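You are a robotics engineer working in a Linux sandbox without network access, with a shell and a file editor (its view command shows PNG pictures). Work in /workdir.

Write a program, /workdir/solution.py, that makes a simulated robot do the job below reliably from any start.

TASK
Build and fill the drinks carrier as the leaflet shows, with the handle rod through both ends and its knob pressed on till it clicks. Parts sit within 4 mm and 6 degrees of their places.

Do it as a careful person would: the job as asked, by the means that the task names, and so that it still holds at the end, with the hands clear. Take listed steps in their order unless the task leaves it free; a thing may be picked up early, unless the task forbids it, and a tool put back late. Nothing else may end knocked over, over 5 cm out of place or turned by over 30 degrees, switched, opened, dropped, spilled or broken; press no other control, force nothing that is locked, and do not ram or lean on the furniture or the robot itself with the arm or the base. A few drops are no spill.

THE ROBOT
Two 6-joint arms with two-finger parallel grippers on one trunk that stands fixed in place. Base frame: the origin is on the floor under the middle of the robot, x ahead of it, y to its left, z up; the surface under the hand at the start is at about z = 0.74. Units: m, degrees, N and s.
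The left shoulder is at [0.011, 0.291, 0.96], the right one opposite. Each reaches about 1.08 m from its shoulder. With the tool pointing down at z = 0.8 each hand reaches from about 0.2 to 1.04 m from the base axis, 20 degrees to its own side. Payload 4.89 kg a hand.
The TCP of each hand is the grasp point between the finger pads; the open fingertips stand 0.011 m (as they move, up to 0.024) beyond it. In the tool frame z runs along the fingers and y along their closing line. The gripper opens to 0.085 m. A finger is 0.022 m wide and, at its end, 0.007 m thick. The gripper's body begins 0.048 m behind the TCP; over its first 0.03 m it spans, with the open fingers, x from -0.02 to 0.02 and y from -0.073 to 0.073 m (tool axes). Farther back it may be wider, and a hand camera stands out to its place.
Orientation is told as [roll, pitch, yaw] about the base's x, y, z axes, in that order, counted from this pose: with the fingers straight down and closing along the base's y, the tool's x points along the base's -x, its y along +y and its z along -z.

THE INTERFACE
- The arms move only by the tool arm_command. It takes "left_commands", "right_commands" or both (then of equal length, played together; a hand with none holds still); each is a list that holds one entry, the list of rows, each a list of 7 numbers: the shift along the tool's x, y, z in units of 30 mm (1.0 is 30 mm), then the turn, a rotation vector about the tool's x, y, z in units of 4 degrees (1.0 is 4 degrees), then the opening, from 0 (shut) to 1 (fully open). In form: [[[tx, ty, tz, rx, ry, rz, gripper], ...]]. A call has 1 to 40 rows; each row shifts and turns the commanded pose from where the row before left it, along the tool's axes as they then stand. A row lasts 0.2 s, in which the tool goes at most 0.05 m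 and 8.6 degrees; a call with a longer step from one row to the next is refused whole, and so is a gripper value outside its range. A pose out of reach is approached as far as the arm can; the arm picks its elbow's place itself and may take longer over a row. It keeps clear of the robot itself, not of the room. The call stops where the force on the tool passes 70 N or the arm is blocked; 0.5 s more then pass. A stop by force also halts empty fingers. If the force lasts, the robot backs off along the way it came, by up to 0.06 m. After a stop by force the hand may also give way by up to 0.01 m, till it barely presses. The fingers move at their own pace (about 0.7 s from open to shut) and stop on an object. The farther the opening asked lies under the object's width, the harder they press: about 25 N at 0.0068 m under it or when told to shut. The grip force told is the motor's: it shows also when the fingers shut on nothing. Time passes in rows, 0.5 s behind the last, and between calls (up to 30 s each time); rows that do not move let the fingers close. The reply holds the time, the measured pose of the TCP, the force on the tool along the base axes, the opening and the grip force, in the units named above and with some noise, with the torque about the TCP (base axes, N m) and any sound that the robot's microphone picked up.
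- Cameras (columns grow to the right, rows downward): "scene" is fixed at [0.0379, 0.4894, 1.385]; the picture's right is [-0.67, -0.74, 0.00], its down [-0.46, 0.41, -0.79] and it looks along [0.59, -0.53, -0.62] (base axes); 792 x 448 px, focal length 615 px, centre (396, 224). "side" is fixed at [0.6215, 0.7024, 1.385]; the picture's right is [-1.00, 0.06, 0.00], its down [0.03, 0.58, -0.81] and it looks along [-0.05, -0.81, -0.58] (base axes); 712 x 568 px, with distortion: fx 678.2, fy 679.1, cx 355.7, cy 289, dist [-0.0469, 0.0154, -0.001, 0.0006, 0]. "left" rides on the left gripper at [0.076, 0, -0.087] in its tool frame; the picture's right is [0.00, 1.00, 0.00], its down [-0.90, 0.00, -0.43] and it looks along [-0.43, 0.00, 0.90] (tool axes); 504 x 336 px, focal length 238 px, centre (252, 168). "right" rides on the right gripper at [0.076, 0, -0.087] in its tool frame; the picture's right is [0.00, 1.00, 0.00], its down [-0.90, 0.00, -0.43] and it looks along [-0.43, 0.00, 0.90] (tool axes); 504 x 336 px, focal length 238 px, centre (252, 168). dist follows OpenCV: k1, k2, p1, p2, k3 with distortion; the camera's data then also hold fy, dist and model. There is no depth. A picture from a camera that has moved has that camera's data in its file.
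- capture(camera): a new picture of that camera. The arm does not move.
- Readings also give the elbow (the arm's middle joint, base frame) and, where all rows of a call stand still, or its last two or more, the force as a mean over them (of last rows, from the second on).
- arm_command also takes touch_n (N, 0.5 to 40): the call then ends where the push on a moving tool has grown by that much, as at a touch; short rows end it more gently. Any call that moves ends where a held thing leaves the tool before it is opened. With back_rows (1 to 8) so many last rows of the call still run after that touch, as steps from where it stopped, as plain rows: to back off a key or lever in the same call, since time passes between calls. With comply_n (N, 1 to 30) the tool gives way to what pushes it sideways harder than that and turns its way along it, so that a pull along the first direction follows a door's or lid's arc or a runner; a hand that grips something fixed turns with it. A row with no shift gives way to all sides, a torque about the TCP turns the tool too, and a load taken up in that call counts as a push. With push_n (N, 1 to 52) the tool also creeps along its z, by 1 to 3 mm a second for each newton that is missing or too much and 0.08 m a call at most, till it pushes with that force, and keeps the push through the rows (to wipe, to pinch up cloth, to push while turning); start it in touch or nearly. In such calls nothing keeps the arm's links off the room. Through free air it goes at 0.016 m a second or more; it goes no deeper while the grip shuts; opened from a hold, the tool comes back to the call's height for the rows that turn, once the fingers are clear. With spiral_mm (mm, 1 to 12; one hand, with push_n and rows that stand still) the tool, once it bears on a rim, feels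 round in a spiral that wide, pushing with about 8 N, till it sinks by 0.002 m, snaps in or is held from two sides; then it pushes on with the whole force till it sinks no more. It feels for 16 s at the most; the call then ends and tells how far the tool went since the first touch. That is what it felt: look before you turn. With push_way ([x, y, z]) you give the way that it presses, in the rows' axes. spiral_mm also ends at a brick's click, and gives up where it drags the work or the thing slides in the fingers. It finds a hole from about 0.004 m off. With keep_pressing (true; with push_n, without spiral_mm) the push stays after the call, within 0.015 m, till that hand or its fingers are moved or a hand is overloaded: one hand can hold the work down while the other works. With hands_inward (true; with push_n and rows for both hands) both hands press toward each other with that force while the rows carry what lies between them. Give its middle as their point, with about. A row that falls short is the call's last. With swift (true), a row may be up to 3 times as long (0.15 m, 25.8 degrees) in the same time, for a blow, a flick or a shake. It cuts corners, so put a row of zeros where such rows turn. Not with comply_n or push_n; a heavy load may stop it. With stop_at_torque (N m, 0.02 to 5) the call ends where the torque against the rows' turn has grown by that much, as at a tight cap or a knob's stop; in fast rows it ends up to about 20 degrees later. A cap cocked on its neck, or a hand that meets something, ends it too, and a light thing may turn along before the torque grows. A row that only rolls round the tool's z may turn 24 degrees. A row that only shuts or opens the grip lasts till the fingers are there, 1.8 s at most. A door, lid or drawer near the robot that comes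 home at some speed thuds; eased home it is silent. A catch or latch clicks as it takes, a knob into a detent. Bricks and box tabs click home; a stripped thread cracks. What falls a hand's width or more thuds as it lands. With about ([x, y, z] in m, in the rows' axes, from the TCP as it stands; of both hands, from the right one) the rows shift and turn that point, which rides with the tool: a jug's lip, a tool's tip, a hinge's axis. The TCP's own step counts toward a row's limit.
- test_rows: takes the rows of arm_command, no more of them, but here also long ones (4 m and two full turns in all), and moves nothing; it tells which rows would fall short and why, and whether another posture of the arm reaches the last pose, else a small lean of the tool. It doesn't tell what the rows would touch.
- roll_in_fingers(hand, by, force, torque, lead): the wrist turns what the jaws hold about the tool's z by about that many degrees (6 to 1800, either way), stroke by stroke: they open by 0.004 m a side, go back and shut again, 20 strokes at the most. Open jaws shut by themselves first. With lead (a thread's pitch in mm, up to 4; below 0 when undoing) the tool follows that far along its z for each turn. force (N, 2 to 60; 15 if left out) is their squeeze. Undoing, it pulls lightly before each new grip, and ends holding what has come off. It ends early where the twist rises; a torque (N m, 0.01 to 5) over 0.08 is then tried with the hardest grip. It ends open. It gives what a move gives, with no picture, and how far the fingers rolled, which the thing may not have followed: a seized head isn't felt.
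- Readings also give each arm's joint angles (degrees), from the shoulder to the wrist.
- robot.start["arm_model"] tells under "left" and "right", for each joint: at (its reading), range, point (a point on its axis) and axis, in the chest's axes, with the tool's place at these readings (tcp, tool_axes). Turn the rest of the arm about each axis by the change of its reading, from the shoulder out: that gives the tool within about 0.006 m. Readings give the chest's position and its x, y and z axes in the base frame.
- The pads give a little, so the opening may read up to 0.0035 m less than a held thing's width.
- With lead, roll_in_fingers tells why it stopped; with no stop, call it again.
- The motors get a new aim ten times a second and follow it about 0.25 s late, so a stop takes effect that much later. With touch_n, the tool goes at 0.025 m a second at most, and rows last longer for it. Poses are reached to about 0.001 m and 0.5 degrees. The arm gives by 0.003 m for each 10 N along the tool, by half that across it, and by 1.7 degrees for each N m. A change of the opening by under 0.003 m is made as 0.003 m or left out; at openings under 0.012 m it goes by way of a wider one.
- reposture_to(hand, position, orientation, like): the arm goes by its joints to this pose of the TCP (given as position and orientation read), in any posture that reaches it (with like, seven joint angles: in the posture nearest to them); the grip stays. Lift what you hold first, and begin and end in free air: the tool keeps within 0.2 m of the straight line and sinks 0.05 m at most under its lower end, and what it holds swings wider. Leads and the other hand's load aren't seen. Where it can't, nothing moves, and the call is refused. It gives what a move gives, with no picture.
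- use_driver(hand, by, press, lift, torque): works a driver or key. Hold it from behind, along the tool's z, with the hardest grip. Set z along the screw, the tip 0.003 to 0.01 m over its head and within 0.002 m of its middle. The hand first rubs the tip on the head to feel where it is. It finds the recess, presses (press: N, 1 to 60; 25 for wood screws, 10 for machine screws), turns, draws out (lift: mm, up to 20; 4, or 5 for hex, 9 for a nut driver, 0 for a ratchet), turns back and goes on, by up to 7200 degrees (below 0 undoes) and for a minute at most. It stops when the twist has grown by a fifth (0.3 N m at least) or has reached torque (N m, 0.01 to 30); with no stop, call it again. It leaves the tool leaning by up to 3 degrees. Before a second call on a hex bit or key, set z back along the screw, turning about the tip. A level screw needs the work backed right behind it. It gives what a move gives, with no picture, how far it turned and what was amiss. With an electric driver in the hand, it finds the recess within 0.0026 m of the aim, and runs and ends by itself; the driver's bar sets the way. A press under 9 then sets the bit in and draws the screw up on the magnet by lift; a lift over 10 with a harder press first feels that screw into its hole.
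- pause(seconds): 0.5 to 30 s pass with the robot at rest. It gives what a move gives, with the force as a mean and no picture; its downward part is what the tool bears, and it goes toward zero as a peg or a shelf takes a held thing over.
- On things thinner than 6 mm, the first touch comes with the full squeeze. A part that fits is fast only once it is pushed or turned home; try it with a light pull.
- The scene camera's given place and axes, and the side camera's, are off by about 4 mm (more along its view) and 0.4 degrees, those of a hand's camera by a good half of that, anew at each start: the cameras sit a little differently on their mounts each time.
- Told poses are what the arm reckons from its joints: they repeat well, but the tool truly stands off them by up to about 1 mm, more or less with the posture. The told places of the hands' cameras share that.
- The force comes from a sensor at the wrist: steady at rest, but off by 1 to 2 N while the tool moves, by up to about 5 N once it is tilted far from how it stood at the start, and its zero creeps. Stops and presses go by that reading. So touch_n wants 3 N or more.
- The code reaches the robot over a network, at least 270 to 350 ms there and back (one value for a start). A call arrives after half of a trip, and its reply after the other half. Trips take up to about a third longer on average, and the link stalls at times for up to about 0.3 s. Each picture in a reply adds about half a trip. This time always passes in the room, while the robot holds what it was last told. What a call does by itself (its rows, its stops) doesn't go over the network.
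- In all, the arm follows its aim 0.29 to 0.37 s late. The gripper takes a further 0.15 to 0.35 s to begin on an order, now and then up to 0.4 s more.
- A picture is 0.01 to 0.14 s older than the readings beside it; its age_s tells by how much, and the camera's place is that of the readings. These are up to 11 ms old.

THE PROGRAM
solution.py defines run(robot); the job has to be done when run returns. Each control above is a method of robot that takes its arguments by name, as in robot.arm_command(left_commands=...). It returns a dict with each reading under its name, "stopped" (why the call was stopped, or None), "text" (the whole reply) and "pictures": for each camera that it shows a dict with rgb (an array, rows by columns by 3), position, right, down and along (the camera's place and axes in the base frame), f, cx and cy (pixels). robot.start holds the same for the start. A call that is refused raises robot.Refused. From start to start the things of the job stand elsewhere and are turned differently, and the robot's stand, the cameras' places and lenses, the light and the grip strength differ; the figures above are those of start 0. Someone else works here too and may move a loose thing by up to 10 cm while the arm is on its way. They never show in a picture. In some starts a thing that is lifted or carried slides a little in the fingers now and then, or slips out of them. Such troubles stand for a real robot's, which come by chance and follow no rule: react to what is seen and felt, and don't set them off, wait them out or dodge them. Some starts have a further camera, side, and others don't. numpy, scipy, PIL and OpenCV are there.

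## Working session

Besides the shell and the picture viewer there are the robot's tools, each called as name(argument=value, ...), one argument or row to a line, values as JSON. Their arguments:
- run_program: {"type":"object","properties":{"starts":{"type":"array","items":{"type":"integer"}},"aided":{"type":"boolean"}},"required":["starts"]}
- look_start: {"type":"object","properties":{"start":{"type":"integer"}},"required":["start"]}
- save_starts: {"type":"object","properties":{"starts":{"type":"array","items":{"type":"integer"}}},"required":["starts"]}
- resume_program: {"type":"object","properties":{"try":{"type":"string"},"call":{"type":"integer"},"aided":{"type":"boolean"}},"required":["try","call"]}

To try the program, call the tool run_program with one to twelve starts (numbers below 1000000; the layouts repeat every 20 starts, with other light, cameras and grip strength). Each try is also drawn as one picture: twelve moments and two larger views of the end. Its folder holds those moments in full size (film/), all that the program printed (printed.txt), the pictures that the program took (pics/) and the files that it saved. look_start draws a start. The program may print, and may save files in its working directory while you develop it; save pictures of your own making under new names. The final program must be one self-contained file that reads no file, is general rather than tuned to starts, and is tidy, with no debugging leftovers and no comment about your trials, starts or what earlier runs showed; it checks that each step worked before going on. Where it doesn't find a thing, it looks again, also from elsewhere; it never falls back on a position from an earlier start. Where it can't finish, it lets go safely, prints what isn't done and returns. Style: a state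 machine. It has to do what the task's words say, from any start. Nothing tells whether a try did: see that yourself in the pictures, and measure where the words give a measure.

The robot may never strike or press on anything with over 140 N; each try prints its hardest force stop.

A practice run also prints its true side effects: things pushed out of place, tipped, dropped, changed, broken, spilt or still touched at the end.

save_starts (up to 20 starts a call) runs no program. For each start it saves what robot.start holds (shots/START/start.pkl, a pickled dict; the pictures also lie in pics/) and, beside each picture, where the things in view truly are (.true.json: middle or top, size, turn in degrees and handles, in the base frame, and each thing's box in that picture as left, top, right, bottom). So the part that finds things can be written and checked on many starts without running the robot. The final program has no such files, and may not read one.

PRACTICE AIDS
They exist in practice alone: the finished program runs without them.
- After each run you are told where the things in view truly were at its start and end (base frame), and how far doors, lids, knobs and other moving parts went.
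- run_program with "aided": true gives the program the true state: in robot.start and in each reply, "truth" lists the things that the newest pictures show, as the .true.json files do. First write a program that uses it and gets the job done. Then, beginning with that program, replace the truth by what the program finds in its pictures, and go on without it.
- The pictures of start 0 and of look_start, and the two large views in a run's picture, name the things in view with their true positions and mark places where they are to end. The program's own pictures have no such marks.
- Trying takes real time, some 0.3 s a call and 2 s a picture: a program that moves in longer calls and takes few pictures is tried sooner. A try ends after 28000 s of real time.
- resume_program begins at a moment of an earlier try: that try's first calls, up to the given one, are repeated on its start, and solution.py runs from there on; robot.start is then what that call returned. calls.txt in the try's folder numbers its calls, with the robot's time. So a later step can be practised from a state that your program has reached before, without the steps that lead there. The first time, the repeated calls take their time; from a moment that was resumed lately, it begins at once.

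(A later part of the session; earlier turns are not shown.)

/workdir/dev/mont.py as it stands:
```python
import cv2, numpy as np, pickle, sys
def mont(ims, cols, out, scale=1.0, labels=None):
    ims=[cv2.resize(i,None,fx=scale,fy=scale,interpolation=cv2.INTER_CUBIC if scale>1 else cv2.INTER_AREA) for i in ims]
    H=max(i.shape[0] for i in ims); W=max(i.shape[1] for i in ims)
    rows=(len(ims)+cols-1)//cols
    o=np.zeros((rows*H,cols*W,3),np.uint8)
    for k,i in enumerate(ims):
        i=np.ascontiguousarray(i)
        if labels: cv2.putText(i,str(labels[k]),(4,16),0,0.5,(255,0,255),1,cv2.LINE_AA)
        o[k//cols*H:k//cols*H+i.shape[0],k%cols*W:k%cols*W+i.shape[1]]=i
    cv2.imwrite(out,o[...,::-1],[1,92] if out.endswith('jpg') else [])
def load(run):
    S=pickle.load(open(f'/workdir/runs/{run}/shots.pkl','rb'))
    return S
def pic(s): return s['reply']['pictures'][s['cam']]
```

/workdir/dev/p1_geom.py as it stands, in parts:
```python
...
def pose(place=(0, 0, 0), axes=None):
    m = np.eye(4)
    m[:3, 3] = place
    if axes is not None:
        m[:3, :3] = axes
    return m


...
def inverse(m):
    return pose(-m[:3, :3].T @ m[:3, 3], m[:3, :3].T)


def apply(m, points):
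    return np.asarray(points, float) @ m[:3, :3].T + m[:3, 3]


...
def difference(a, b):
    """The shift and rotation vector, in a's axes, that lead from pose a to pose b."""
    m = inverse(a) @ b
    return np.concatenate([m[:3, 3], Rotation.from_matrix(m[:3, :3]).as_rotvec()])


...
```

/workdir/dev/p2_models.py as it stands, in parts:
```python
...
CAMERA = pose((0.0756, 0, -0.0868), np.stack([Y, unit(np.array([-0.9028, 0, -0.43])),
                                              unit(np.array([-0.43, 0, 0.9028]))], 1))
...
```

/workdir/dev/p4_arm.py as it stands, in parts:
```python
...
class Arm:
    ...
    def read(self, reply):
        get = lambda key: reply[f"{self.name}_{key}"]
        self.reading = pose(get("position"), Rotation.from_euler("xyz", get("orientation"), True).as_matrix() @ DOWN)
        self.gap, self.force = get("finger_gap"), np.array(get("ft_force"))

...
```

run_program(
  starts=[10,11,12,13,14,15,16,17,18,19],
  aided=true,
)

```text
start 10: the program ran to its end; ended at 51 s after 24 calls; force stops 0; side effects: none; picture: runs/006_start10/film.png
truly, at the start (base frame, m): drinks carrier middle [0.555, 0.014, 0.824], turned -51.0 degrees; short divider middle [0.682, -0.241, 0.779], turned -91.0 degrees; long divider middle [0.653, 0.266, 0.779], turned -87.0 degrees; zobo bottle middle [0.538, 0.329, 0.81], turned -165.0 degrees; zobo bottle middle [0.507, 0.23, 0.81], turned 121.0 degrees; kunu bottle middle [0.57, -0.212, 0.81], turned -105.0 degrees; kunu bottle middle [0.538, -0.332, 0.81], turned -153.0 degrees; handle rod middle [0.443, 0.254, 0.771], turned 3.0 degrees; end knob middle [0.47, -0.208, 0.771], turned 0.0 degrees; knob board middle [0.572, -0.24, 0.753], turned -91.0 degrees; handle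 board middle [0.544, 0.259, 0.754], turned -87.0 degrees; carrier leaflet middle [0.866, 0.167, 0.873], turned -81.0 degrees
truly, at the end (base frame, m): drinks carrier middle [0.555, 0.014, 0.824], turned -51.0 degrees; short divider middle [0.682, -0.241, 0.779], turned -91.0 degrees; long divider middle [0.653, 0.266, 0.779], turned -87.0 degrees; zobo bottle middle [0.538, 0.329, 0.81], turned -165.0 degrees; zobo bottle middle [0.507, 0.23, 0.81], turned 121.0 degrees; kunu bottle middle [0.57, -0.212, 0.81], turned -105.0 degrees; kunu bottle middle [0.538, -0.332, 0.81], turned -153.0 degrees; handle rod middle [0.443, 0.254, 0.771], turned 3.0 degrees; end knob middle [0.47, -0.208, 0.771], turned 0.0 degrees; carrier leaflet middle [0.866, 0.167, 0.873], turned -81.0 degrees; handle board middle [0.544, 0.259, 0.754], turned -87.0 degrees; knob board middle [0.572, -0.24, 0.753], turned -91.0 degrees

start 11: the program ran to its end; ended at 51 s after 24 calls; force stops 0; side effects: none; picture: runs/006_start11/film.png
truly, at the start (base frame, m): drinks carrier middle [0.523, 0.123, 0.824], turned 39.0 degrees; short divider middle [0.595, -0.14, 0.779], turned -90.0 degrees; long divider middle [0.591, 0.36, 0.779], turned -91.0 degrees; zobo bottle middle [0.481, 0.446, 0.81], turned -34.0 degrees; zobo bottle middle [0.439, 0.335, 0.81], turned 79.0 degrees; kunu bottle middle [0.509, -0.131, 0.81], turned 76.0 degrees; kunu bottle middle [0.454, -0.217, 0.81], turned 27.0 degrees; handle rod middle [0.38, 0.366, 0.771], turned -1.0 degrees; end knob middle [0.383, -0.11, 0.771], turned 0.0 degrees; handle board middle [0.481, 0.362, 0.754], turned -91.0 degrees; knob board middle [0.485, -0.14, 0.753], turned -90.0 degrees;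 carrier leaflet middle [0.792, 0.282, 0.873], turned -92.0 degrees
truly, at the end (base frame, m): drinks carrier middle [0.523, 0.123, 0.824], turned 39.0 degrees; short divider middle [0.595, -0.14, 0.779], turned -90.0 degrees; long divider middle [0.591, 0.36, 0.779], turned -91.0 degrees; zobo bottle middle [0.481, 0.446, 0.81], turned -34.0 degrees; zobo bottle middle [0.439, 0.335, 0.81], turned 79.0 degrees; kunu bottle middle [0.509, -0.131, 0.81], turned 76.0 degrees; kunu bottle middle [0.454, -0.217, 0.81], turned 27.0 degrees; handle rod middle [0.38, 0.366, 0.771], turned -1.0 degrees; end knob middle [0.383, -0.11, 0.771], turned 0.0 degrees; carrier leaflet middle [0.792, 0.282, 0.873], turned -92.0 degrees; handle board middle [0.481, 0.362, 0.754], turned -91.0 degrees; knob board middle [0.485, -0.14, 0.753], turned -90.0 degrees

start 12: the program ran to its end; ended at 50 s after 24 calls; force stops 0; side effects: none; picture: runs/006_start12/film.png
truly, at the start (base frame, m): drinks carrier middle [0.491, 0.117, 0.824], turned -91.0 degrees; short divider middle [0.59, -0.141, 0.779], turned -87.0 degrees; long divider middle [0.584, 0.363, 0.779], turned -90.0 degrees; zobo bottle middle [0.442, 0.373, 0.81], turned -140.0 degrees; zobo bottle middle [0.522, 0.329, 0.81], turned 176.0 degrees; kunu bottle middle [0.52, -0.097, 0.81], turned 129.0 degrees; kunu bottle middle [0.522, -0.189, 0.81], turned -110.0 degrees; handle rod middle [0.373, 0.365, 0.771], turned 0.0 degrees; end knob middle [0.376, -0.122, 0.771], turned 3.0 degrees; handle board middle [0.474, 0.364, 0.754], turned -90.0 degrees; carrier leaflet middle [0.77, 0.331, 0.873], turned -83.0 degrees; knob board middle [0.48, -0.146, 0.753], turned -87.0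 degrees
truly, at the end (base frame, m): drinks carrier middle [0.491, 0.117, 0.824], turned -91.0 degrees; short divider middle [0.59, -0.141, 0.779], turned -87.0 degrees; long divider middle [0.584, 0.363, 0.779], turned -90.0 degrees; zobo bottle middle [0.442, 0.373, 0.81], turned -140.0 degrees; zobo bottle middle [0.522, 0.329, 0.81], turned 176.0 degrees; kunu bottle middle [0.52, -0.097, 0.81], turned 129.0 degrees; kunu bottle middle [0.522, -0.189, 0.81], turned -110.0 degrees; handle rod middle [0.373, 0.365, 0.771], turned 0.0 degrees; end knob middle [0.376, -0.122, 0.771], turned 3.0 degrees; carrier leaflet middle [0.77, 0.331, 0.873], turned -83.0 degrees; handle board middle [0.474, 0.364, 0.754], turned -90.0 degrees; knob board middle [0.48, -0.146, 0.753], turned -87.0 degrees

start 13: the program ran to its end; ended at 51 s after 24 calls; force stops 0; side effects: none; picture: runs/006_start13/film.png
truly, at the start (base frame, m): drinks carrier middle [0.568, 0.066, 0.824], turned 98.0 degrees; short divider middle [0.67, -0.188, 0.779], turned -88.0 degrees; long divider middle [0.648, 0.302, 0.779], turned -92.0 degrees; zobo bottle middle [0.523, 0.394, 0.81], turned 177.0 degrees; zobo bottle middle [0.502, 0.27, 0.81], turned -158.0 degrees; kunu bottle middle [0.555, -0.161, 0.81], turned -154.0 degrees; kunu bottle middle [0.512, -0.247, 0.81], turned -60.0 degrees; handle rod middle [0.437, 0.309, 0.771], turned -2.0 degrees; end knob middle [0.456, -0.166, 0.771], turned 3.0 degrees; knob board middle [0.56, -0.192, 0.753], turned -88.0 degrees; handle board middle [0.538, 0.305, 0.754], turned -92.0 degrees; carrier leaflet middle [0.891, 0.255, 0.873], turned -95.0 degrees
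truly, at the end (base frame, m): drinks carrier middle [0.568, 0.066, 0.824], turned 98.0 degrees; short divider middle [0.67, -0.188, 0.779], turned -88.0 degrees; long divider middle [0.648, 0.302, 0.779], turned -92.0 degrees; zobo bottle middle [0.523, 0.394, 0.81], turned 177.0 degrees; zobo bottle middle [0.502, 0.27, 0.81], turned -158.0 degrees; kunu bottle middle [0.555, -0.161, 0.81], turned -154.0 degrees; kunu bottle middle [0.512, -0.247, 0.81], turned -60.0 degrees; handle rod middle [0.437, 0.309, 0.771], turned -2.0 degrees; end knob middle [0.456, -0.166, 0.771], turned 3.0 degrees; carrier leaflet middle [0.891, 0.255, 0.873], turned -95.0 degrees; handle board middle [0.538, 0.305, 0.754], turned -92.0 degrees; knob board middle [0.56, -0.192, 0.753], turned -88.0 degrees

start 14: the program ran to its end; ended at 50 s after 24 calls; force stops 0; side effects: none; picture: runs/006_start14/film.png
truly, at the start (base frame, m): drinks carrier middle [0.485, 0.132, 0.824], turned -95.0 degrees; short divider middle [0.596, -0.169, 0.779], turned -105.0 degrees; long divider middle [0.595, 0.36, 0.779], turned -90.0 degrees; zobo bottle middle [0.478, 0.431, 0.81], turned 113.0 degrees; zobo bottle middle [0.533, 0.353, 0.81], turned 77.0 degrees; kunu bottle middle [0.478, -0.118, 0.81], turned -50.0 degrees; kunu bottle middle [0.494, -0.22, 0.81], turned 78.0 degrees; handle rod middle [0.384, 0.361, 0.771], turned 0.0 degrees; end knob middle [0.399, -0.085, 0.771], turned -15.0 degrees; knob board middle [0.49, -0.141, 0.753], turned -105.0 degrees; handle board middle [0.485, 0.36, 0.754], turned -90.0 degrees; carrier leaflet middle [0.764, 0.298, 0.873], turned -94.0 degrees
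truly, at the end (base frame, m): drinks carrier middle [0.485, 0.132, 0.824], turned -95.0 degrees; short divider middle [0.596, -0.169, 0.779], turned -105.0 degrees; long divider middle [0.595, 0.36, 0.779], turned -90.0 degrees; zobo bottle middle [0.478, 0.431, 0.81], turned 113.0 degrees; zobo bottle middle [0.533, 0.353, 0.81], turned 77.0 degrees; kunu bottle middle [0.478, -0.118, 0.81], turned -50.0 degrees; kunu bottle middle [0.494, -0.22, 0.81], turned 78.0 degrees; handle rod middle [0.384, 0.361, 0.771], turned 0.0 degrees; end knob middle [0.399, -0.085, 0.771], turned -15.0 degrees; carrier leaflet middle [0.764, 0.298, 0.873], turned -94.0 degrees; handle board middle [0.485, 0.36, 0.754], turned -90.0 degrees; knob board middle [0.49, -0.141, 0.753], turned -105.0 degrees

start 15: the program ran to its end; ended at 50 s after 24 calls; force stops 0; side effects: none; picture: runs/006_start15/film.png
truly, at the start (base frame, m): drinks carrier middle [0.434, 0.015, 0.824], turned 2.0 degrees; short divider middle [0.58, -0.204, 0.779], turned -86.0 degrees; long divider middle [0.535, 0.288, 0.779], turned -100.0 degrees; zobo bottle middle [0.431, 0.4, 0.81], turned -84.0 degrees; zobo bottle middle [0.457, 0.265, 0.81], turned 42.0 degrees; kunu bottle middle [0.476, -0.164, 0.81], turned -86.0 degrees; kunu bottle middle [0.431, -0.265, 0.81], turned 149.0 degrees; handle rod middle [0.327, 0.327, 0.771], turned -10.0 degrees; end knob middle [0.366, -0.19, 0.771], turned 4.0 degrees; carrier leaflet middle [0.773, 0.283, 0.873], turned -76.0 degrees; knob board middle [0.47, -0.212, 0.753], turned -86.0 degrees; handle board middle [0.427, 0.308, 0.754], turned -100.0 degrees
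truly, at the end (base frame, m): drinks carrier middle [0.434, 0.015, 0.824], turned 2.0 degrees; short divider middle [0.58, -0.204, 0.779], turned -86.0 degrees; long divider middle [0.535, 0.288, 0.779], turned -100.0 degrees; zobo bottle middle [0.431, 0.4, 0.81], turned -84.0 degrees; zobo bottle middle [0.457, 0.265, 0.81], turned 42.0 degrees; kunu bottle middle [0.476, -0.164, 0.81], turned -86.0 degrees; kunu bottle middle [0.431, -0.265, 0.81], turned 149.0 degrees; handle rod middle [0.327, 0.327, 0.771], turned -10.0 degrees; end knob middle [0.366, -0.19, 0.771], turned 4.0 degrees; knob board middle [0.47, -0.212, 0.753], turned -86.0 degrees; handle board middle [0.427, 0.308, 0.754], turned -100.0 degrees; carrier leaflet middle [0.773, 0.283, 0.873], turned -76.0 degrees

start 16: the program ran to its end; ended at 50 s after 24 calls; force stops 0; side effects: none; picture: runs/006_start16/film.png
truly, at the start (base frame, m): drinks carrier middle [0.493, -0.009, 0.824], turned 66.0 degrees; short divider middle [0.554, -0.253, 0.779], turned -83.0 degrees; long divider middle [0.546, 0.274, 0.779], turned -90.0 degrees; zobo bottle middle [0.48, 0.306, 0.81], turned -139.0 degrees; zobo bottle middle [0.446, 0.227, 0.81], turned -90.0 degrees; kunu bottle middle [0.449, -0.217, 0.81], turned -83.0 degrees; kunu bottle middle [0.462, -0.283, 0.81], turned 91.0 degrees; handle rod middle [0.335, 0.277, 0.771], turned 0.0 degrees; end knob middle [0.34, -0.249, 0.771], turned 7.0 degrees; knob board middle [0.445, -0.266, 0.753], turned -83.0 degrees; carrier leaflet middle [0.785, 0.208, 0.873], turned -103.0 degrees; handle board middle [0.436, 0.275, 0.754], turned -90.0 degrees
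truly, at the end (base frame, m): drinks carrier middle [0.493, -0.009, 0.824], turned 66.0 degrees; short divider middle [0.554, -0.253, 0.779], turned -83.0 degrees; long divider middle [0.546, 0.274, 0.779], turned -90.0 degrees; zobo bottle middle [0.48, 0.306, 0.81], turned -139.0 degrees; zobo bottle middle [0.446, 0.227, 0.81], turned -90.0 degrees; kunu bottle middle [0.449, -0.217, 0.81], turned -83.0 degrees; kunu bottle middle [0.462, -0.283, 0.81], turned 91.0 degrees; handle rod middle [0.335, 0.277, 0.771], turned 0.0 degrees; end knob middle [0.34, -0.249, 0.771], turned 7.0 degrees; carrier leaflet middle [0.785, 0.208, 0.873], turned -103.0 degrees; knob board middle [0.445, -0.266, 0.753], turned -83.0 degrees; handle board middle [0.436, 0.275, 0.754], turned -90.0 degrees

start 17: the program ran to its end; ended at 53 s after 24 calls; force stops 0; side effects: none; picture: runs/006_start17/film.png
truly, at the start (base frame, m): drinks carrier middle [0.529, 0.089, 0.824], turned -11.0 degrees; short divider middle [0.57, -0.171, 0.779], turned -98.0 degrees; long divider middle [0.611, 0.344, 0.779], turned -99.0 degrees; zobo bottle middle [0.516, 0.44, 0.81], turned 5.0 degrees; zobo bottle middle [0.505, 0.312, 0.81], turned -99.0 degrees; kunu bottle middle [0.477, -0.11, 0.81], turned -98.0 degrees; kunu bottle middle [0.474, -0.233, 0.81], turned 136.0 degrees; handle rod middle [0.402, 0.377, 0.771], turned -9.0 degrees; end knob middle [0.363, -0.113, 0.771], turned -7.0 degrees; carrier leaflet middle [0.843, 0.344, 0.873], turned -79.0 degrees; knob board middle [0.461, -0.157, 0.753], turned -98.0 degrees; handle board middle [0.502, 0.361, 0.754], turned -99.0 degrees
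truly, at the end (base frame, m): drinks carrier middle [0.529, 0.089, 0.824], turned -11.0 degrees; short divider middle [0.57, -0.171, 0.779], turned -98.0 degrees; long divider middle [0.611, 0.344, 0.779], turned -99.0 degrees; zobo bottle middle [0.516, 0.44, 0.81], turned 5.0 degrees; zobo bottle middle [0.505, 0.312, 0.81], turned -99.0 degrees; kunu bottle middle [0.477, -0.11, 0.81], turned -98.0 degrees; kunu bottle middle [0.474, -0.233, 0.81], turned 136.0 degrees; handle rod middle [0.402, 0.377, 0.771], turned -9.0 degrees; end knob middle [0.363, -0.113, 0.771], turned -7.0 degrees; handle board middle [0.502, 0.361, 0.754], turned -99.0 degrees; carrier leaflet middle [0.843, 0.344, 0.873], turned -79.0 degrees; knob board middle [0.461, -0.157, 0.753], turned -98.0 degrees

start 18: the program ran to its end; ended at 50 s after 24 calls; force stops 0; side effects: none; picture: runs/006_start18/film.png
truly, at the start (base frame, m): drinks carrier middle [0.483, -0.093, 0.824], turned -68.0 degrees; short divider middle [0.523, -0.355, 0.779], turned -98.0 degrees; long divider middle [0.56, 0.187, 0.779], turned -80.0 degrees; zobo bottle middle [0.42, 0.24, 0.81], turned 165.0 degrees; zobo bottle middle [0.423, 0.139, 0.81], turned -164.0 degrees; kunu bottle middle [0.46, -0.313, 0.81], turned -102.0 degrees; kunu bottle middle [0.391, -0.421, 0.81], turned -39.0 degrees; handle rod middle [0.352, 0.15, 0.771], turned 10.0 degrees; end knob middle [0.317, -0.297, 0.771], turned -7.0 degrees; carrier leaflet middle [0.794, 0.115, 0.873], turned -92.0 degrees; handle board middle [0.452, 0.167, 0.754], turned -80.0 degrees; knob board middle [0.414, -0.34, 0.753], turned -98.0 degrees
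truly, at the end (base frame, m): drinks carrier middle [0.483, -0.093, 0.824], turned -68.0 degrees; short divider middle [0.523, -0.355, 0.779], turned -98.0 degrees; long divider middle [0.56, 0.187, 0.779], turned -80.0 degrees; zobo bottle middle [0.42, 0.24, 0.81], turned 165.0 degrees; zobo bottle middle [0.423, 0.139, 0.81], turned -164.0 degrees; kunu bottle middle [0.46, -0.313, 0.81], turned -102.0 degrees; kunu bottle middle [0.391, -0.421, 0.81], turned -39.0 degrees; handle rod middle [0.352, 0.15, 0.771], turned 10.0 degrees; end knob middle [0.317, -0.297, 0.771], turned -7.0 degrees; carrier leaflet middle [0.794, 0.115, 0.873], turned -92.0 degrees; handle board middle [0.452, 0.167, 0.754], turned -80.0 degrees; knob board middle [0.414, -0.34, 0.753], turned -98.0 degrees

start 19: the program ran to its end; ended at 51 s after 24 calls; force stops 0; side effects: none; picture: runs/006_start19/film.png
truly, at the start (base frame, m): drinks carrier middle [0.518, -0.101, 0.824], turned 121.0 degrees; short divider middle [0.645, -0.34, 0.779], turned -90.0 degrees; long divider middle [0.649, 0.155, 0.779], turned -91.0 degrees; zobo bottle middle [0.543, 0.246, 0.81], turned 70.0 degrees; zobo bottle middle [0.506, 0.139, 0.81], turned 101.0 degrees; kunu bottle middle [0.56, -0.299, 0.81], turned 17.0 degrees; kunu bottle middle [0.497, -0.39, 0.81], turned 38.0 degrees; handle rod middle [0.438, 0.159, 0.771], turned -1.0 degrees; end knob middle [0.433, -0.31, 0.771], turned 0.0 degrees; handle board middle [0.539, 0.157, 0.754], turned -91.0 degrees; carrier leaflet middle [0.863, 0.152, 0.873], turned -107.0 degrees; knob board middle [0.535, -0.34, 0.753], turned -90.0 degrees
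truly, at the end (base frame, m): drinks carrier middle [0.518, -0.101, 0.824], turned 121.0 degrees; short divider middle [0.645, -0.34, 0.779], turned -90.0 degrees; long divider middle [0.649, 0.155, 0.779], turned -91.0 degrees; zobo bottle middle [0.543, 0.246, 0.81], turned 70.0 degrees; zobo bottle middle [0.506, 0.139, 0.81], turned 101.0 degrees; kunu bottle middle [0.56, -0.299, 0.81], turned 17.0 degrees; kunu bottle middle [0.497, -0.39, 0.81], turned 38.0 degrees; handle rod middle [0.438, 0.159, 0.771], turned -1.0 degrees; end knob middle [0.433, -0.31, 0.771], turned 0.0 degrees; knob board middle [0.535, -0.34, 0.753], turned -90.0 degrees; handle board middle [0.539, 0.157, 0.754], turned -91.0 degrees; carrier leaflet middle [0.863, 0.152, 0.873], turned -107.0 degrees
```

```bash
cd /workdir; cat dev/cal.py; python - <<'E'
import sys; sys.path.insert(0,'dev')
from mont import *
S=load('005_start0')
print(S[0]['reply'].keys()); p=pic(S[0]); print({k:v for k,v in p.items() if k!='rgb'})
print(S[0]['reply']['truth'][:3])
ims=[]
for s in (0,3,5,9):
    S=load(f'005_start{s}')
    ims+=[pic(x)['rgb'] for x in S[:4]]
mont(ims,4,'tmp/a.jpg',0.9)
E
```

```text
import sys; sys.path.insert(0,'/workdir/dev')
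from p1_geom import *
from mont import *
from scipy.optimize import least_squares
import os; GAM=float(os.environ.get("GAM",1))
class V:
    def __init__(s,p,hand):
        s.rgb=p['rgb']; s.hand=hand; s.f=p['f']; s.c=np.array([p['cx'],p['cy']])-0.5
        s.told=pose(p['position'],Rotation.from_matrix(np.stack([p['right'],p['down'],p['along']],1)).as_matrix())
        im=cv2.GaussianBlur((255*(s.rgb/255.)**GAM).astype(np.float32),(0,0),0.6)
        s.gx=cv2.Sobel(im,-1,1,0)/8; s.gy=cv2.Sobel(im,-1,0,1)/8
    def proj(s,cam,P):
        q=apply(inverse(cam),P); return q[:,:2]/q[:,2:]*s.f+s.c
def find(v,uv,n,reach):
    s=np.arange(-reach-.5,reach+.51,.5); t=n[:,::-1]*[1,-1]; d=0
    for o in(-1.5,0,1.5):
        m=((uv+o*t)[:,None]+n[:,None]*s[:,None]).astype(np.float32)
        d=d+cv2.remap(v.gx,m,None,cv2.INTER_CUBIC)*n[:,0,None,None]+cv2.remap(v.gy,m,None,cv2.INTER_CUBIC)*n[:,1,None,None]
    g=np.linalg.norm(d/3,axis=2)
    pk=(g[:,1:-1]>g[:,:-2])&(g[:,1:-1]>=g[:,2:])
    sc=pk*g[:,1:-1]/(g[:,1:-1]+8)*np.exp(-.5*(s[1:-1]/reach)**2)
    k=sc.argmax(1)+1; i=np.arange(len(k)); a,b,c=g[i,k-1],g[i,k],g[i,k+1]
    off=s[k]+.25*(a-c)/np.minimum(a-2*b+c,-1e-6)
    return off,np.where(sc.max(1)>0,b,0)
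def fingers(uv): 
    u=np.abs(uv[:,0]-252); return ((uv[:,1]>192)&(u>72)&(u<125+(uv[:,1]-192)*1.3))|(uv[:,1]>322)
def calib(build,dims,free,views,T0,sig,mounts,fixmount=False,reaches=(5,4,3,2,2,1.5),out='tmp/a.jpg',crop=None,show=None,scale=1.3,cols=3):
    hands=sorted({v.hand for v in views})
    x=np.zeros(6+6*len(hands)+len(free))
    S=np.concatenate([sig]+[[1e-7]*6 if fixmount else [.003]*3+[.005]*3]*len(hands)+[[.005]*len(free)])
    def un(x):
        d=dict(dims)
        for i,k in enumerate(free): d[k]=dims[k]+x[6+6*len(hands)+i]
        return T0@twist(x[:6]),{h:mounts[h]@twist(x[6+6*i:12+6*i]) for i,h in enumerate(hands)},d
    def resid(x,obs):
        T,M,d=un(x); sh=build(d); r=[]
        for v,P0,T0_,q,n,w in obs:
            cam=v.told@M[v.hand]; eye=apply(inverse(T),cam[:3,3]); P,Tn=sh.outline(eye)
            # nearest point of the changed shape, moved along its tangent
            from scipy.spatial import cKDTree
            j=cKDTree(np.hstack([P,Tn*.01])).query(np.hstack([P0,T0_*.01]))[1]; P1=P[j]+Tn[j]*((P0-P[j])*Tn[j]).sum(1)[:,None]
            r.append(((v.proj(cam,apply(T,P1))-q)*n).sum(1))
        return np.concatenate(r)
    for reach in reaches:
        T,M,d=un(x); sh=build(d); obs=[]
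        for v in views:
            cam=v.told@M[v.hand]; eye=apply(inverse(T),cam[:3,3]); P,Tn=sh.outline(eye)
            k=~sh.hides(eye,P,-.0004); P,Tn=P[k],Tn[k]
            uv=v.proj(cam,apply(T,P)); t=unit(v.proj(cam,apply(T,P+Tn*1e-4))-uv); n=t[:,::-1]*[1,-1]
            k=~fingers(uv)&(uv>3).all(1)&(uv<[500,332]).all(1); P,Tn,uv,n=P[k],Tn[k],uv[k],n[k]
            off,g=find(v,uv,n,reach); obs.append((v,P,Tn,uv+n*off[:,None],n,np.clip((g-2)/10,0,1)))
        W=np.concatenate([o[5] for o in obs]); r=resid(x,obs)
        J=np.stack([(resid(x+e*2e-5,obs)-r)/2e-5 if S[i]>1e-6 else 0*r for i,e in enumerate(np.eye(len(x)))],1); J[np.abs(J)>2e4]=0
        dx=np.zeros(len(x))
        for it in range(6):
            rr=r+J@dx; w=W/(1+(rr/(reach/4))**2)**1.5
            H=J.T@(J*w[:,None])+np.diag(1/S**2); dx=np.linalg.solve(H,-J.T@(w*r)-x/S**2)
        x=x+dx
    T,M,d=un(x); sd=np.sqrt(np.diag(np.linalg.inv(H)))
    rr=resid(x,obs); print('median px',np.median(np.abs(rr[W>.5])).round(3),'pose',T[:3,3].round(4),Rotation.from_matrix(T[:3,:3]).as_euler('xyz',degrees=True).round(2))
    for h in hands: e=difference(np.eye(4),M[h]); print(h,(e[:3]*1000).round(2),np.degrees(e[3:]).round(3))
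    print({k:(round(float(d[k])*1000,2),round(float(sd[6+6*len(hands)+i])*1000,2)) for i,k in enumerate(free)})
    ims=[]; sh=build(d)
    for v,P,Tn,q,n,w in (obs if show is None else [obs[i] for i in show]):
        cam=v.told@M[v.hand]; uv=v.proj(cam,apply(T,P))
        im=cv2.resize((255*(v.rgb/255.)**.7).astype(np.uint8),None,fx=scale,fy=scale,interpolation=cv2.INTER_CUBIC)
        for p,ww in zip(uv,w): cv2.circle(im,tuple(np.round(((p+.5)*scale-.5)*16).astype(int).tolist()),14,(0,0,255) if ww>.2 else (255,0,255),-1,cv2.LINE_AA,4)
        if crop:
            c=((uv.min(0)+uv.max(0))/2*scale).astype(int); w_,h_=int(crop[0]*scale/2),int(crop[1]*scale/2); im=im[max(0,c[1]-h_):c[1]+h_,max(0,c[0]-w_):c[0]+w_]
        ims.append(im)
    mont(ims,cols,out)
    return T,M,d
def views(run,idx): S=load(run); return [V(pic(S[i]),S[i]['cam']) for i in idx]
dict_keys(['stopped', 'text', 'taken', 'truth', 'pictures'])
{'position': array([0.489 , 0.2197, 1.3119]), 'right': array([-9.0e-04,  1.0e+00, -1.9e-03]), 'down': array([1.e+00, 9.e-04, 7.e-03]), 'along': array([ 0.007 , -0.0019, -1.    ]), 'f': 238.0, 'cx': 252.0, 'cy': 168.0, 'age_s': 0.032}
[{'name': 'drinks carrier', 'centre': [0.595, -0.074, 0.824], 'size': [0.158, 0.146, 0.169], 'yaw': 175.0, 'tilt': 0, 'foot_top_z': [0.74, 0.909]}, {'name': 'short divider', 'centre': [0.713, -0.336, 0.779], 'size': [0.128, 0.006, 0.06], 'yaw': -90.0, 'tilt': 0, 'foot_top_z': [0.749, 0.809]}, {'name': 'long divider', 'centre': [0.7, 0.152, 0.779], 'size': [0.14, 0.006, 0.06], 'yaw': -93.0, 'tilt': 0, 'foot_top_z': [0.749, 0.809]}]
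```

View /workdir/tmp/a.jpg

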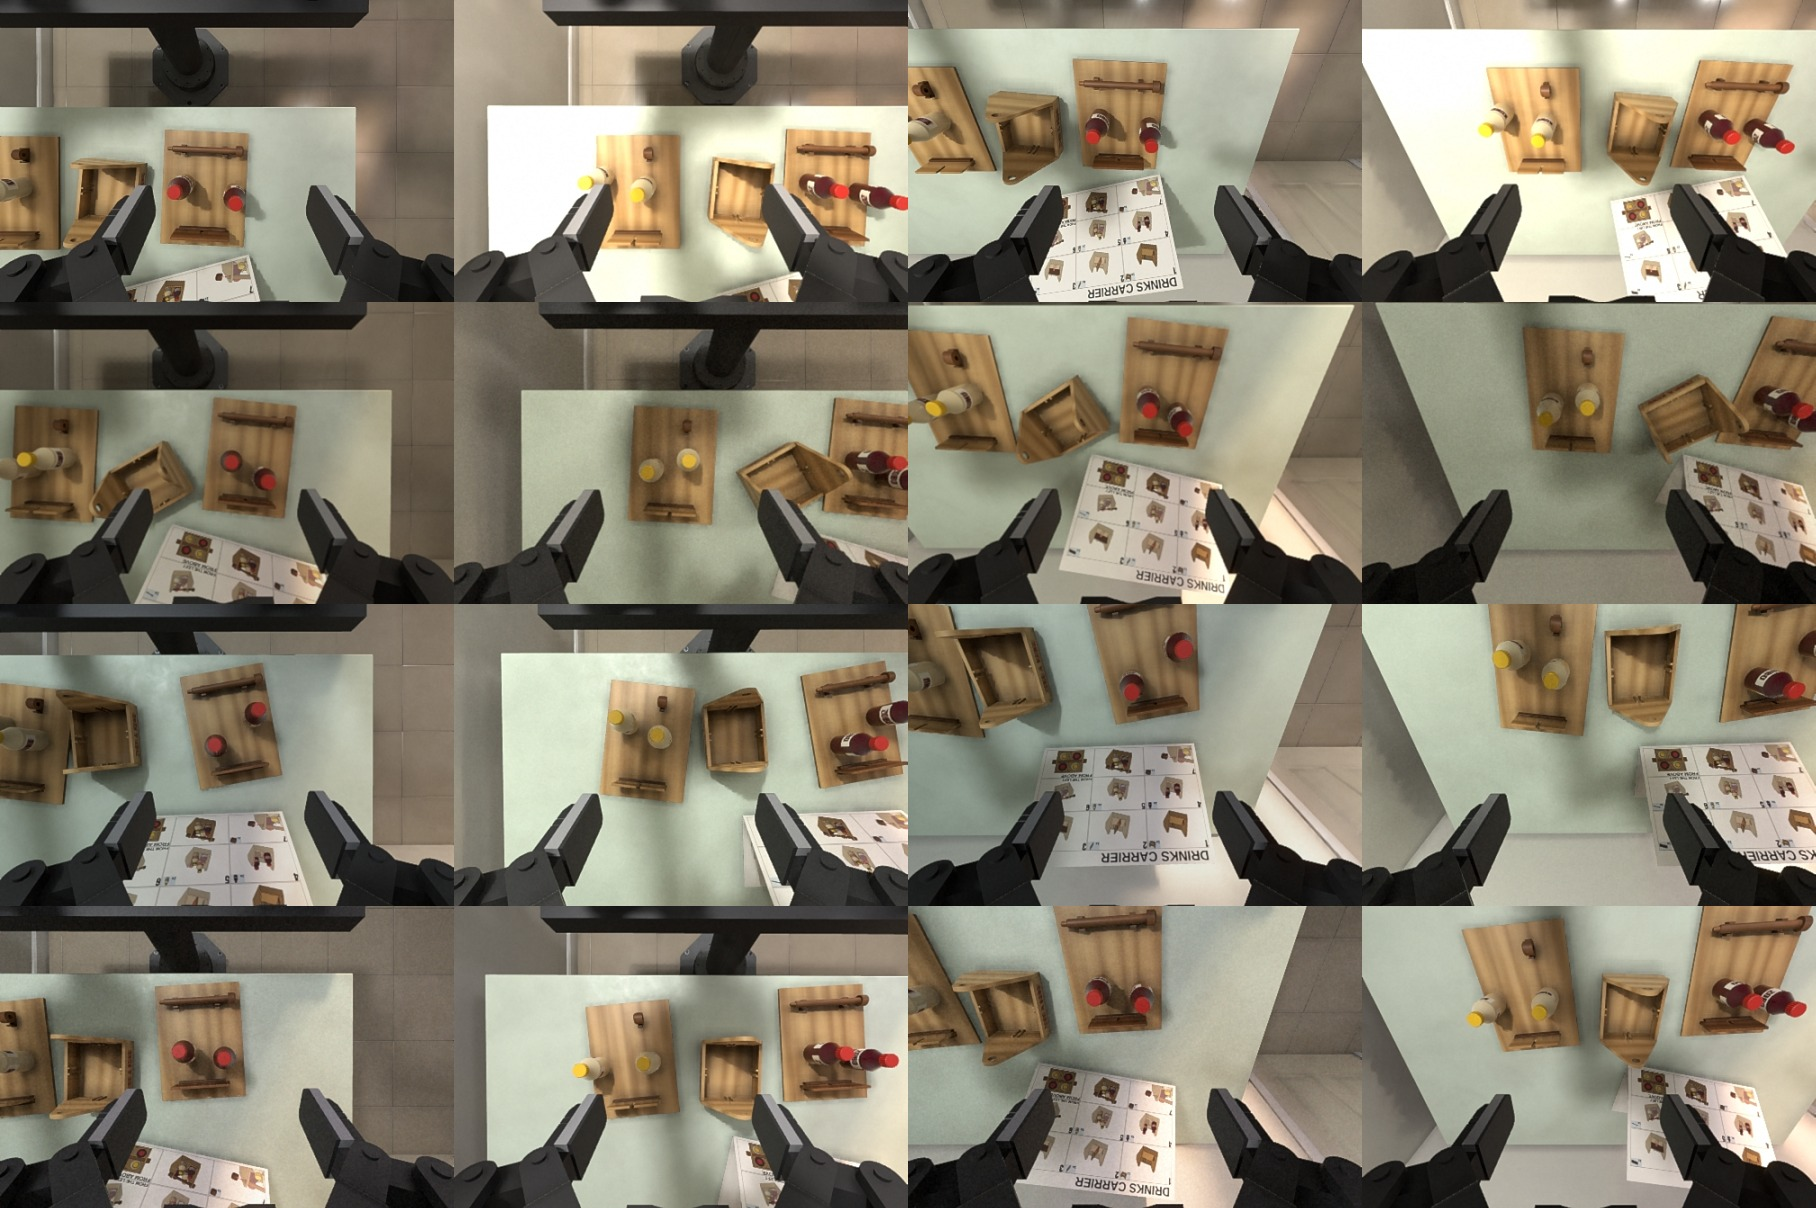

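```bash
cd /workdir; cat > dev/stats.py <<'E'
import sys; sys.path.insert(0,'dev')
exec(open('dev/p1_geom.py').read()+open('dev/p2_models.py').read())
from mont import *
np.set_printoptions(precision=3,suppress=True,linewidth=200)
def told(p): return pose(p['position'],Rotation.from_matrix(np.stack([p['right'],p['down'],p['along']],1)).as_matrix())
cols={k:[] for k in('red','yellow','board','table','rod','leaf')}
for s in range(20):
    S=load(f'00{5 if s<10 else 6}_start{s}')
    T={}
    for x in S:
        for t in x['reply']['truth']: T.setdefault(t['name'],{})[tuple(t['centre'])]=t
    if s<4:
      for h in('left','right'):
        D=np.array([told(pic(x))[:3,3]-(x['tools'][h]@CAMERA)[:3,3] for x in S if x['cam']==h])*1000
        A=np.array([np.degrees(difference(x['tools'][h]@CAMERA,told(pic(x)))[3:]) for x in S if x['cam']==h])
        print(s,h,D.mean(0),D.std(0),A.mean(0),A.std(0))
    for x in S[:4]:
        p=pic(x); C=told(p); im=cv2.GaussianBlur(p['rgb'],(0,0),1)
        def at(P):
            q=apply(inverse(C),P); u=(q[:2]/q[2]*238+[252,168]).astype(int)
            if 2<u[0]<500 and 2<u[1]<190: return im[u[1],u[0]]
        def add(k,P):
            c=at(np.array(P))
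            if c is not None: cols[k].append([s,*c])
        for c in T['zobo bottle']: add('red',[c[0],c[1],.87])
        for c in T['kunu bottle']: add('yellow',[c[0],c[1],.87])
        for n in('handle board','knob board'):
            for c in T[n]:
                add('board',[c[0]-.13,c[1],.748]); add('table',[c[0]-.19,c[1],.74])
        for c in T['handle rod']: add('rod',[c[0],c[1],.775])
        for c in T['carrier leaflet']: add('leaf',[c[0]-.085,c[1],.765])
for k,v in cols.items():
    v=np.array(v,float)[:,1:]; hsv=cv2.cvtColor((v/255).astype(np.float32)[None],cv2.COLOR_RGB2HSV)[0]; hsv[:,0]=(hsv[:,0]+60)%360-60
    print(k,len(v)); print(np.percentile(hsv,[0,2,10,50,90,98,100],axis=0).T)
E
python dev/stats.py
```

```text
0 left [ 0.624 -0.08   0.594] [0.199 0.15  0.172] [-0.006  0.036 -0.082] [0.043 0.044 0.063]
0 right [-0.     0.468 -0.51 ] [0.207 0.169 0.123] [ 0.005  0.025 -0.109] [0.045 0.066 0.043]
1 left [0.44  0.396 0.417] [0.087 0.148 0.13 ] [-0.015  0.01   0.04 ] [0.04  0.022 0.059]
1 right [-0.425  0.059 -0.155] [0.279 0.232 0.198] [-0.014  0.016  0.045] [0.038 0.032 0.054]
2 left [ 0.377 -0.561  0.466] [0.247 0.252 0.182] [ 0.012 -0.023 -0.022] [0.061 0.029 0.022]
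2 right [ 0.113  0.15  -0.423] [0.368 0.136 0.113] [ 0.008 -0.025 -0.023] [0.055 0.026 0.045]
3 left [-0.595 -0.287  0.445] [0.121 0.228 0.107] [ 0.038 -0.031 -0.053] [0.064 0.038 0.046]
3 right [ 0.392 -0.297 -0.328] [0.263 0.126 0.189] [ 0.045  0.001 -0.058] [0.072 0.062 0.045]
red 94
[[-3.    -0.677  1.31   2.673  3.888  4.468 16.909]
 [ 0.553  0.57   0.653  0.739  0.791  0.804  0.81 ]
 [ 0.494  0.509  0.55   0.659  0.776  0.829  0.898]]
yellow 105
[[40.734 42.358 44.285 46.329 48.861 50.748 60.   ]
 [ 0.453  0.6    0.696  0.768  0.811  0.824  0.876]
 [ 0.439  0.447  0.595  0.745  0.91   0.994  1.   ]]
board 129
[[29.524 30.    31.    34.138 37.101 38.192 38.824]
 [ 0.215  0.297  0.345  0.42   0.474  0.52   0.575]
 [ 0.314  0.338  0.402  0.592  0.715  0.883  0.996]]
table 98
[[ 24.     34.215  68.118  95.5   149.091 162.938 176.47 ]
 [  0.008   0.041   0.068   0.096   0.129   0.235   0.287]
 [  0.118   0.276   0.405   0.682   0.866   0.996   1.   ]]
rod 58
[[23.077 23.333 24.162 25.909 28.255 29.135 31.034]
 [ 0.361  0.378  0.421  0.485  0.55   0.583  0.593]
 [ 0.278  0.294  0.32   0.38   0.484  0.537  0.569]]
leaf 24
[[30.    30.354 32.143 33.573 41.489 46.398 48.75 ]
 [ 0.08   0.094  0.189  0.373  0.45   0.47   0.472]
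 [ 0.231  0.237  0.267  0.363  0.469  0.554  0.569]]
```

```bash
cd /workdir; python - <<'E'
import sys; sys.path.insert(0,'dev')
from mont import *
ims=[]
for s in (1,4,12,17):
    S=load(f'00{5 if s<10 else 6}_start{s}')
    ims+=[pic(x)['rgb'] for x in (S[4],S[5],S[10],S[11])]
mont(ims,4,'tmp/a.jpg',0.9)
E
```

```text
(no output)
```

View /workdir/tmp/a.jpg

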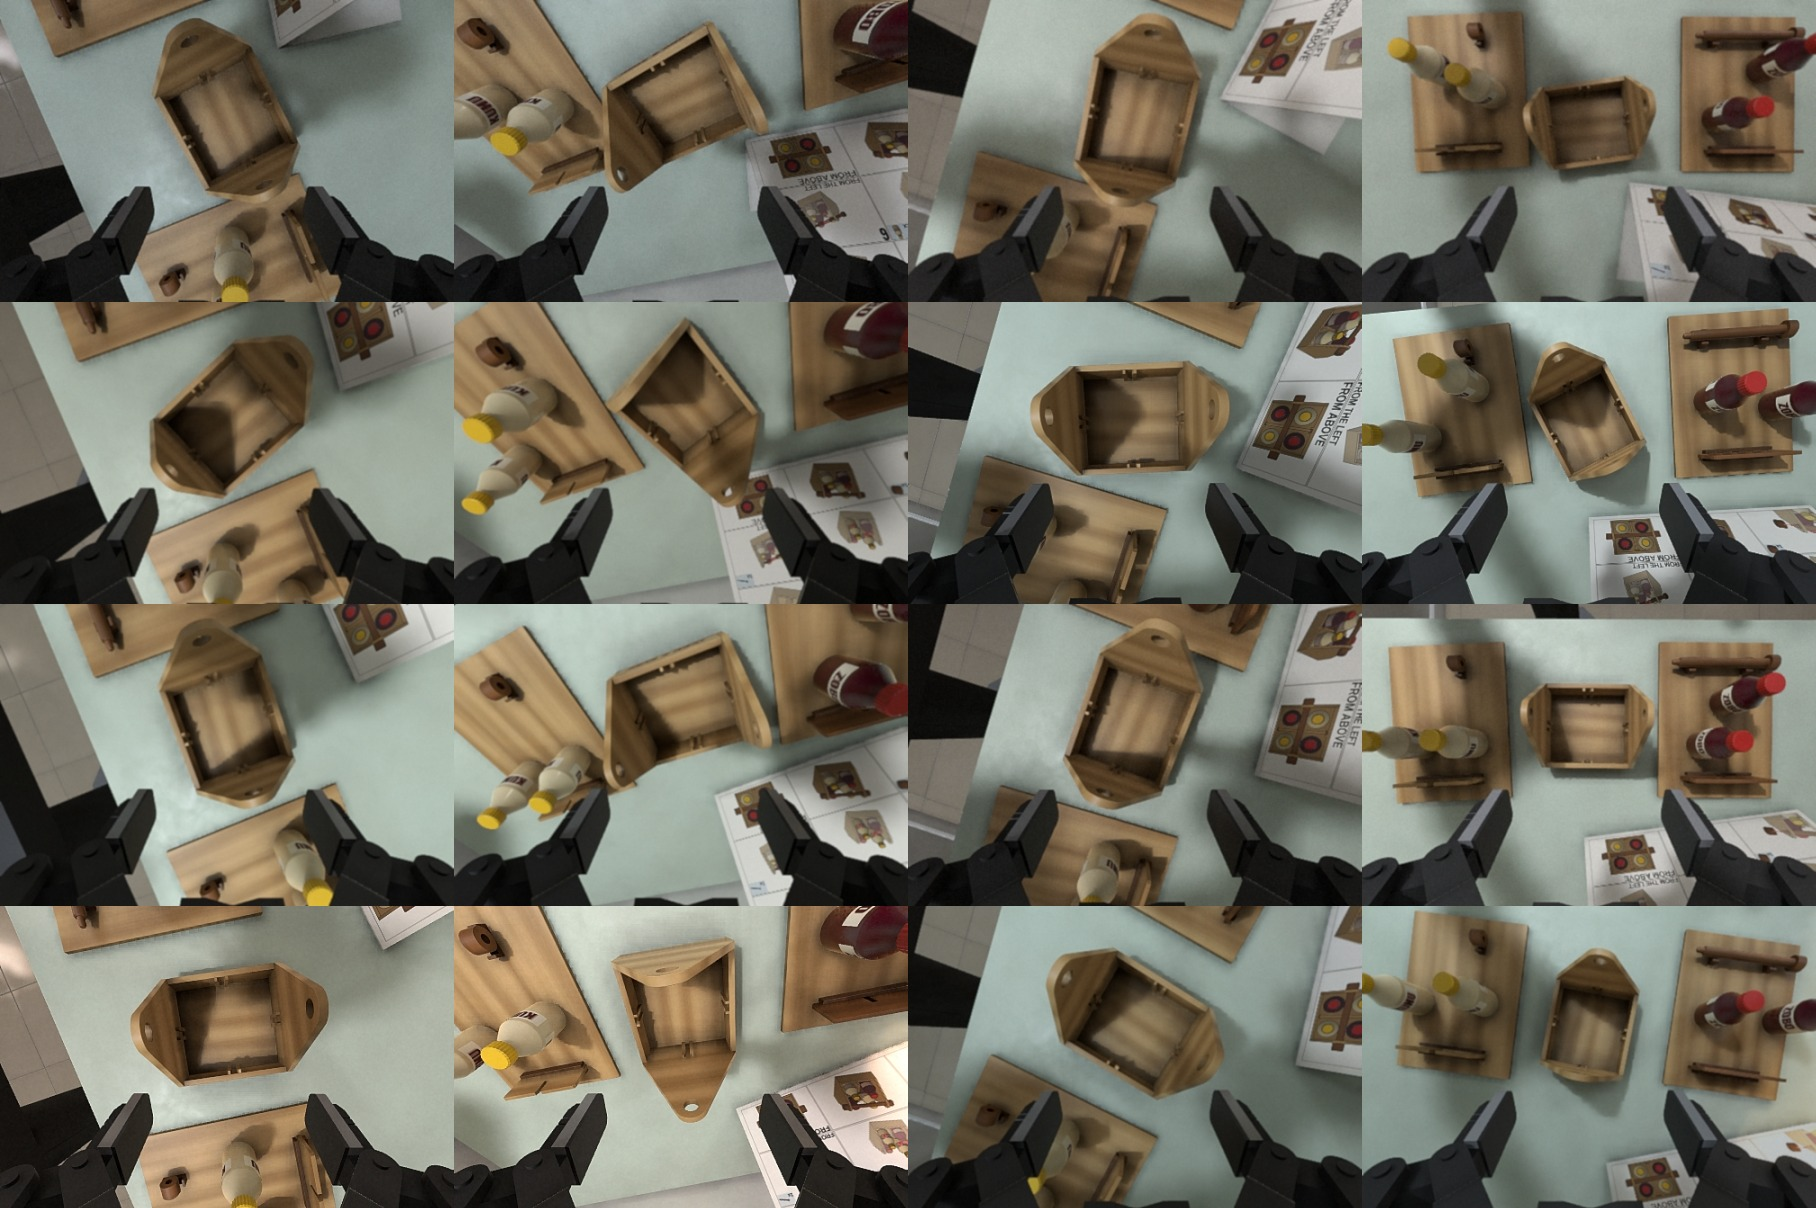

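```bash
cd /workdir; python - <<'E'
import sys; sys.path.insert(0,'dev')
from mont import *
ims=[]
for s in (1,4,12,17,2,15):
    S=load(f'00{5 if s<10 else 6}_start{s}')
    ims+=[pic(x)['rgb'][130:] for x in (S[2],S[3])]
mont(ims,3,'tmp/a.jpg',1.25)
E
```

```text
(no output)
```

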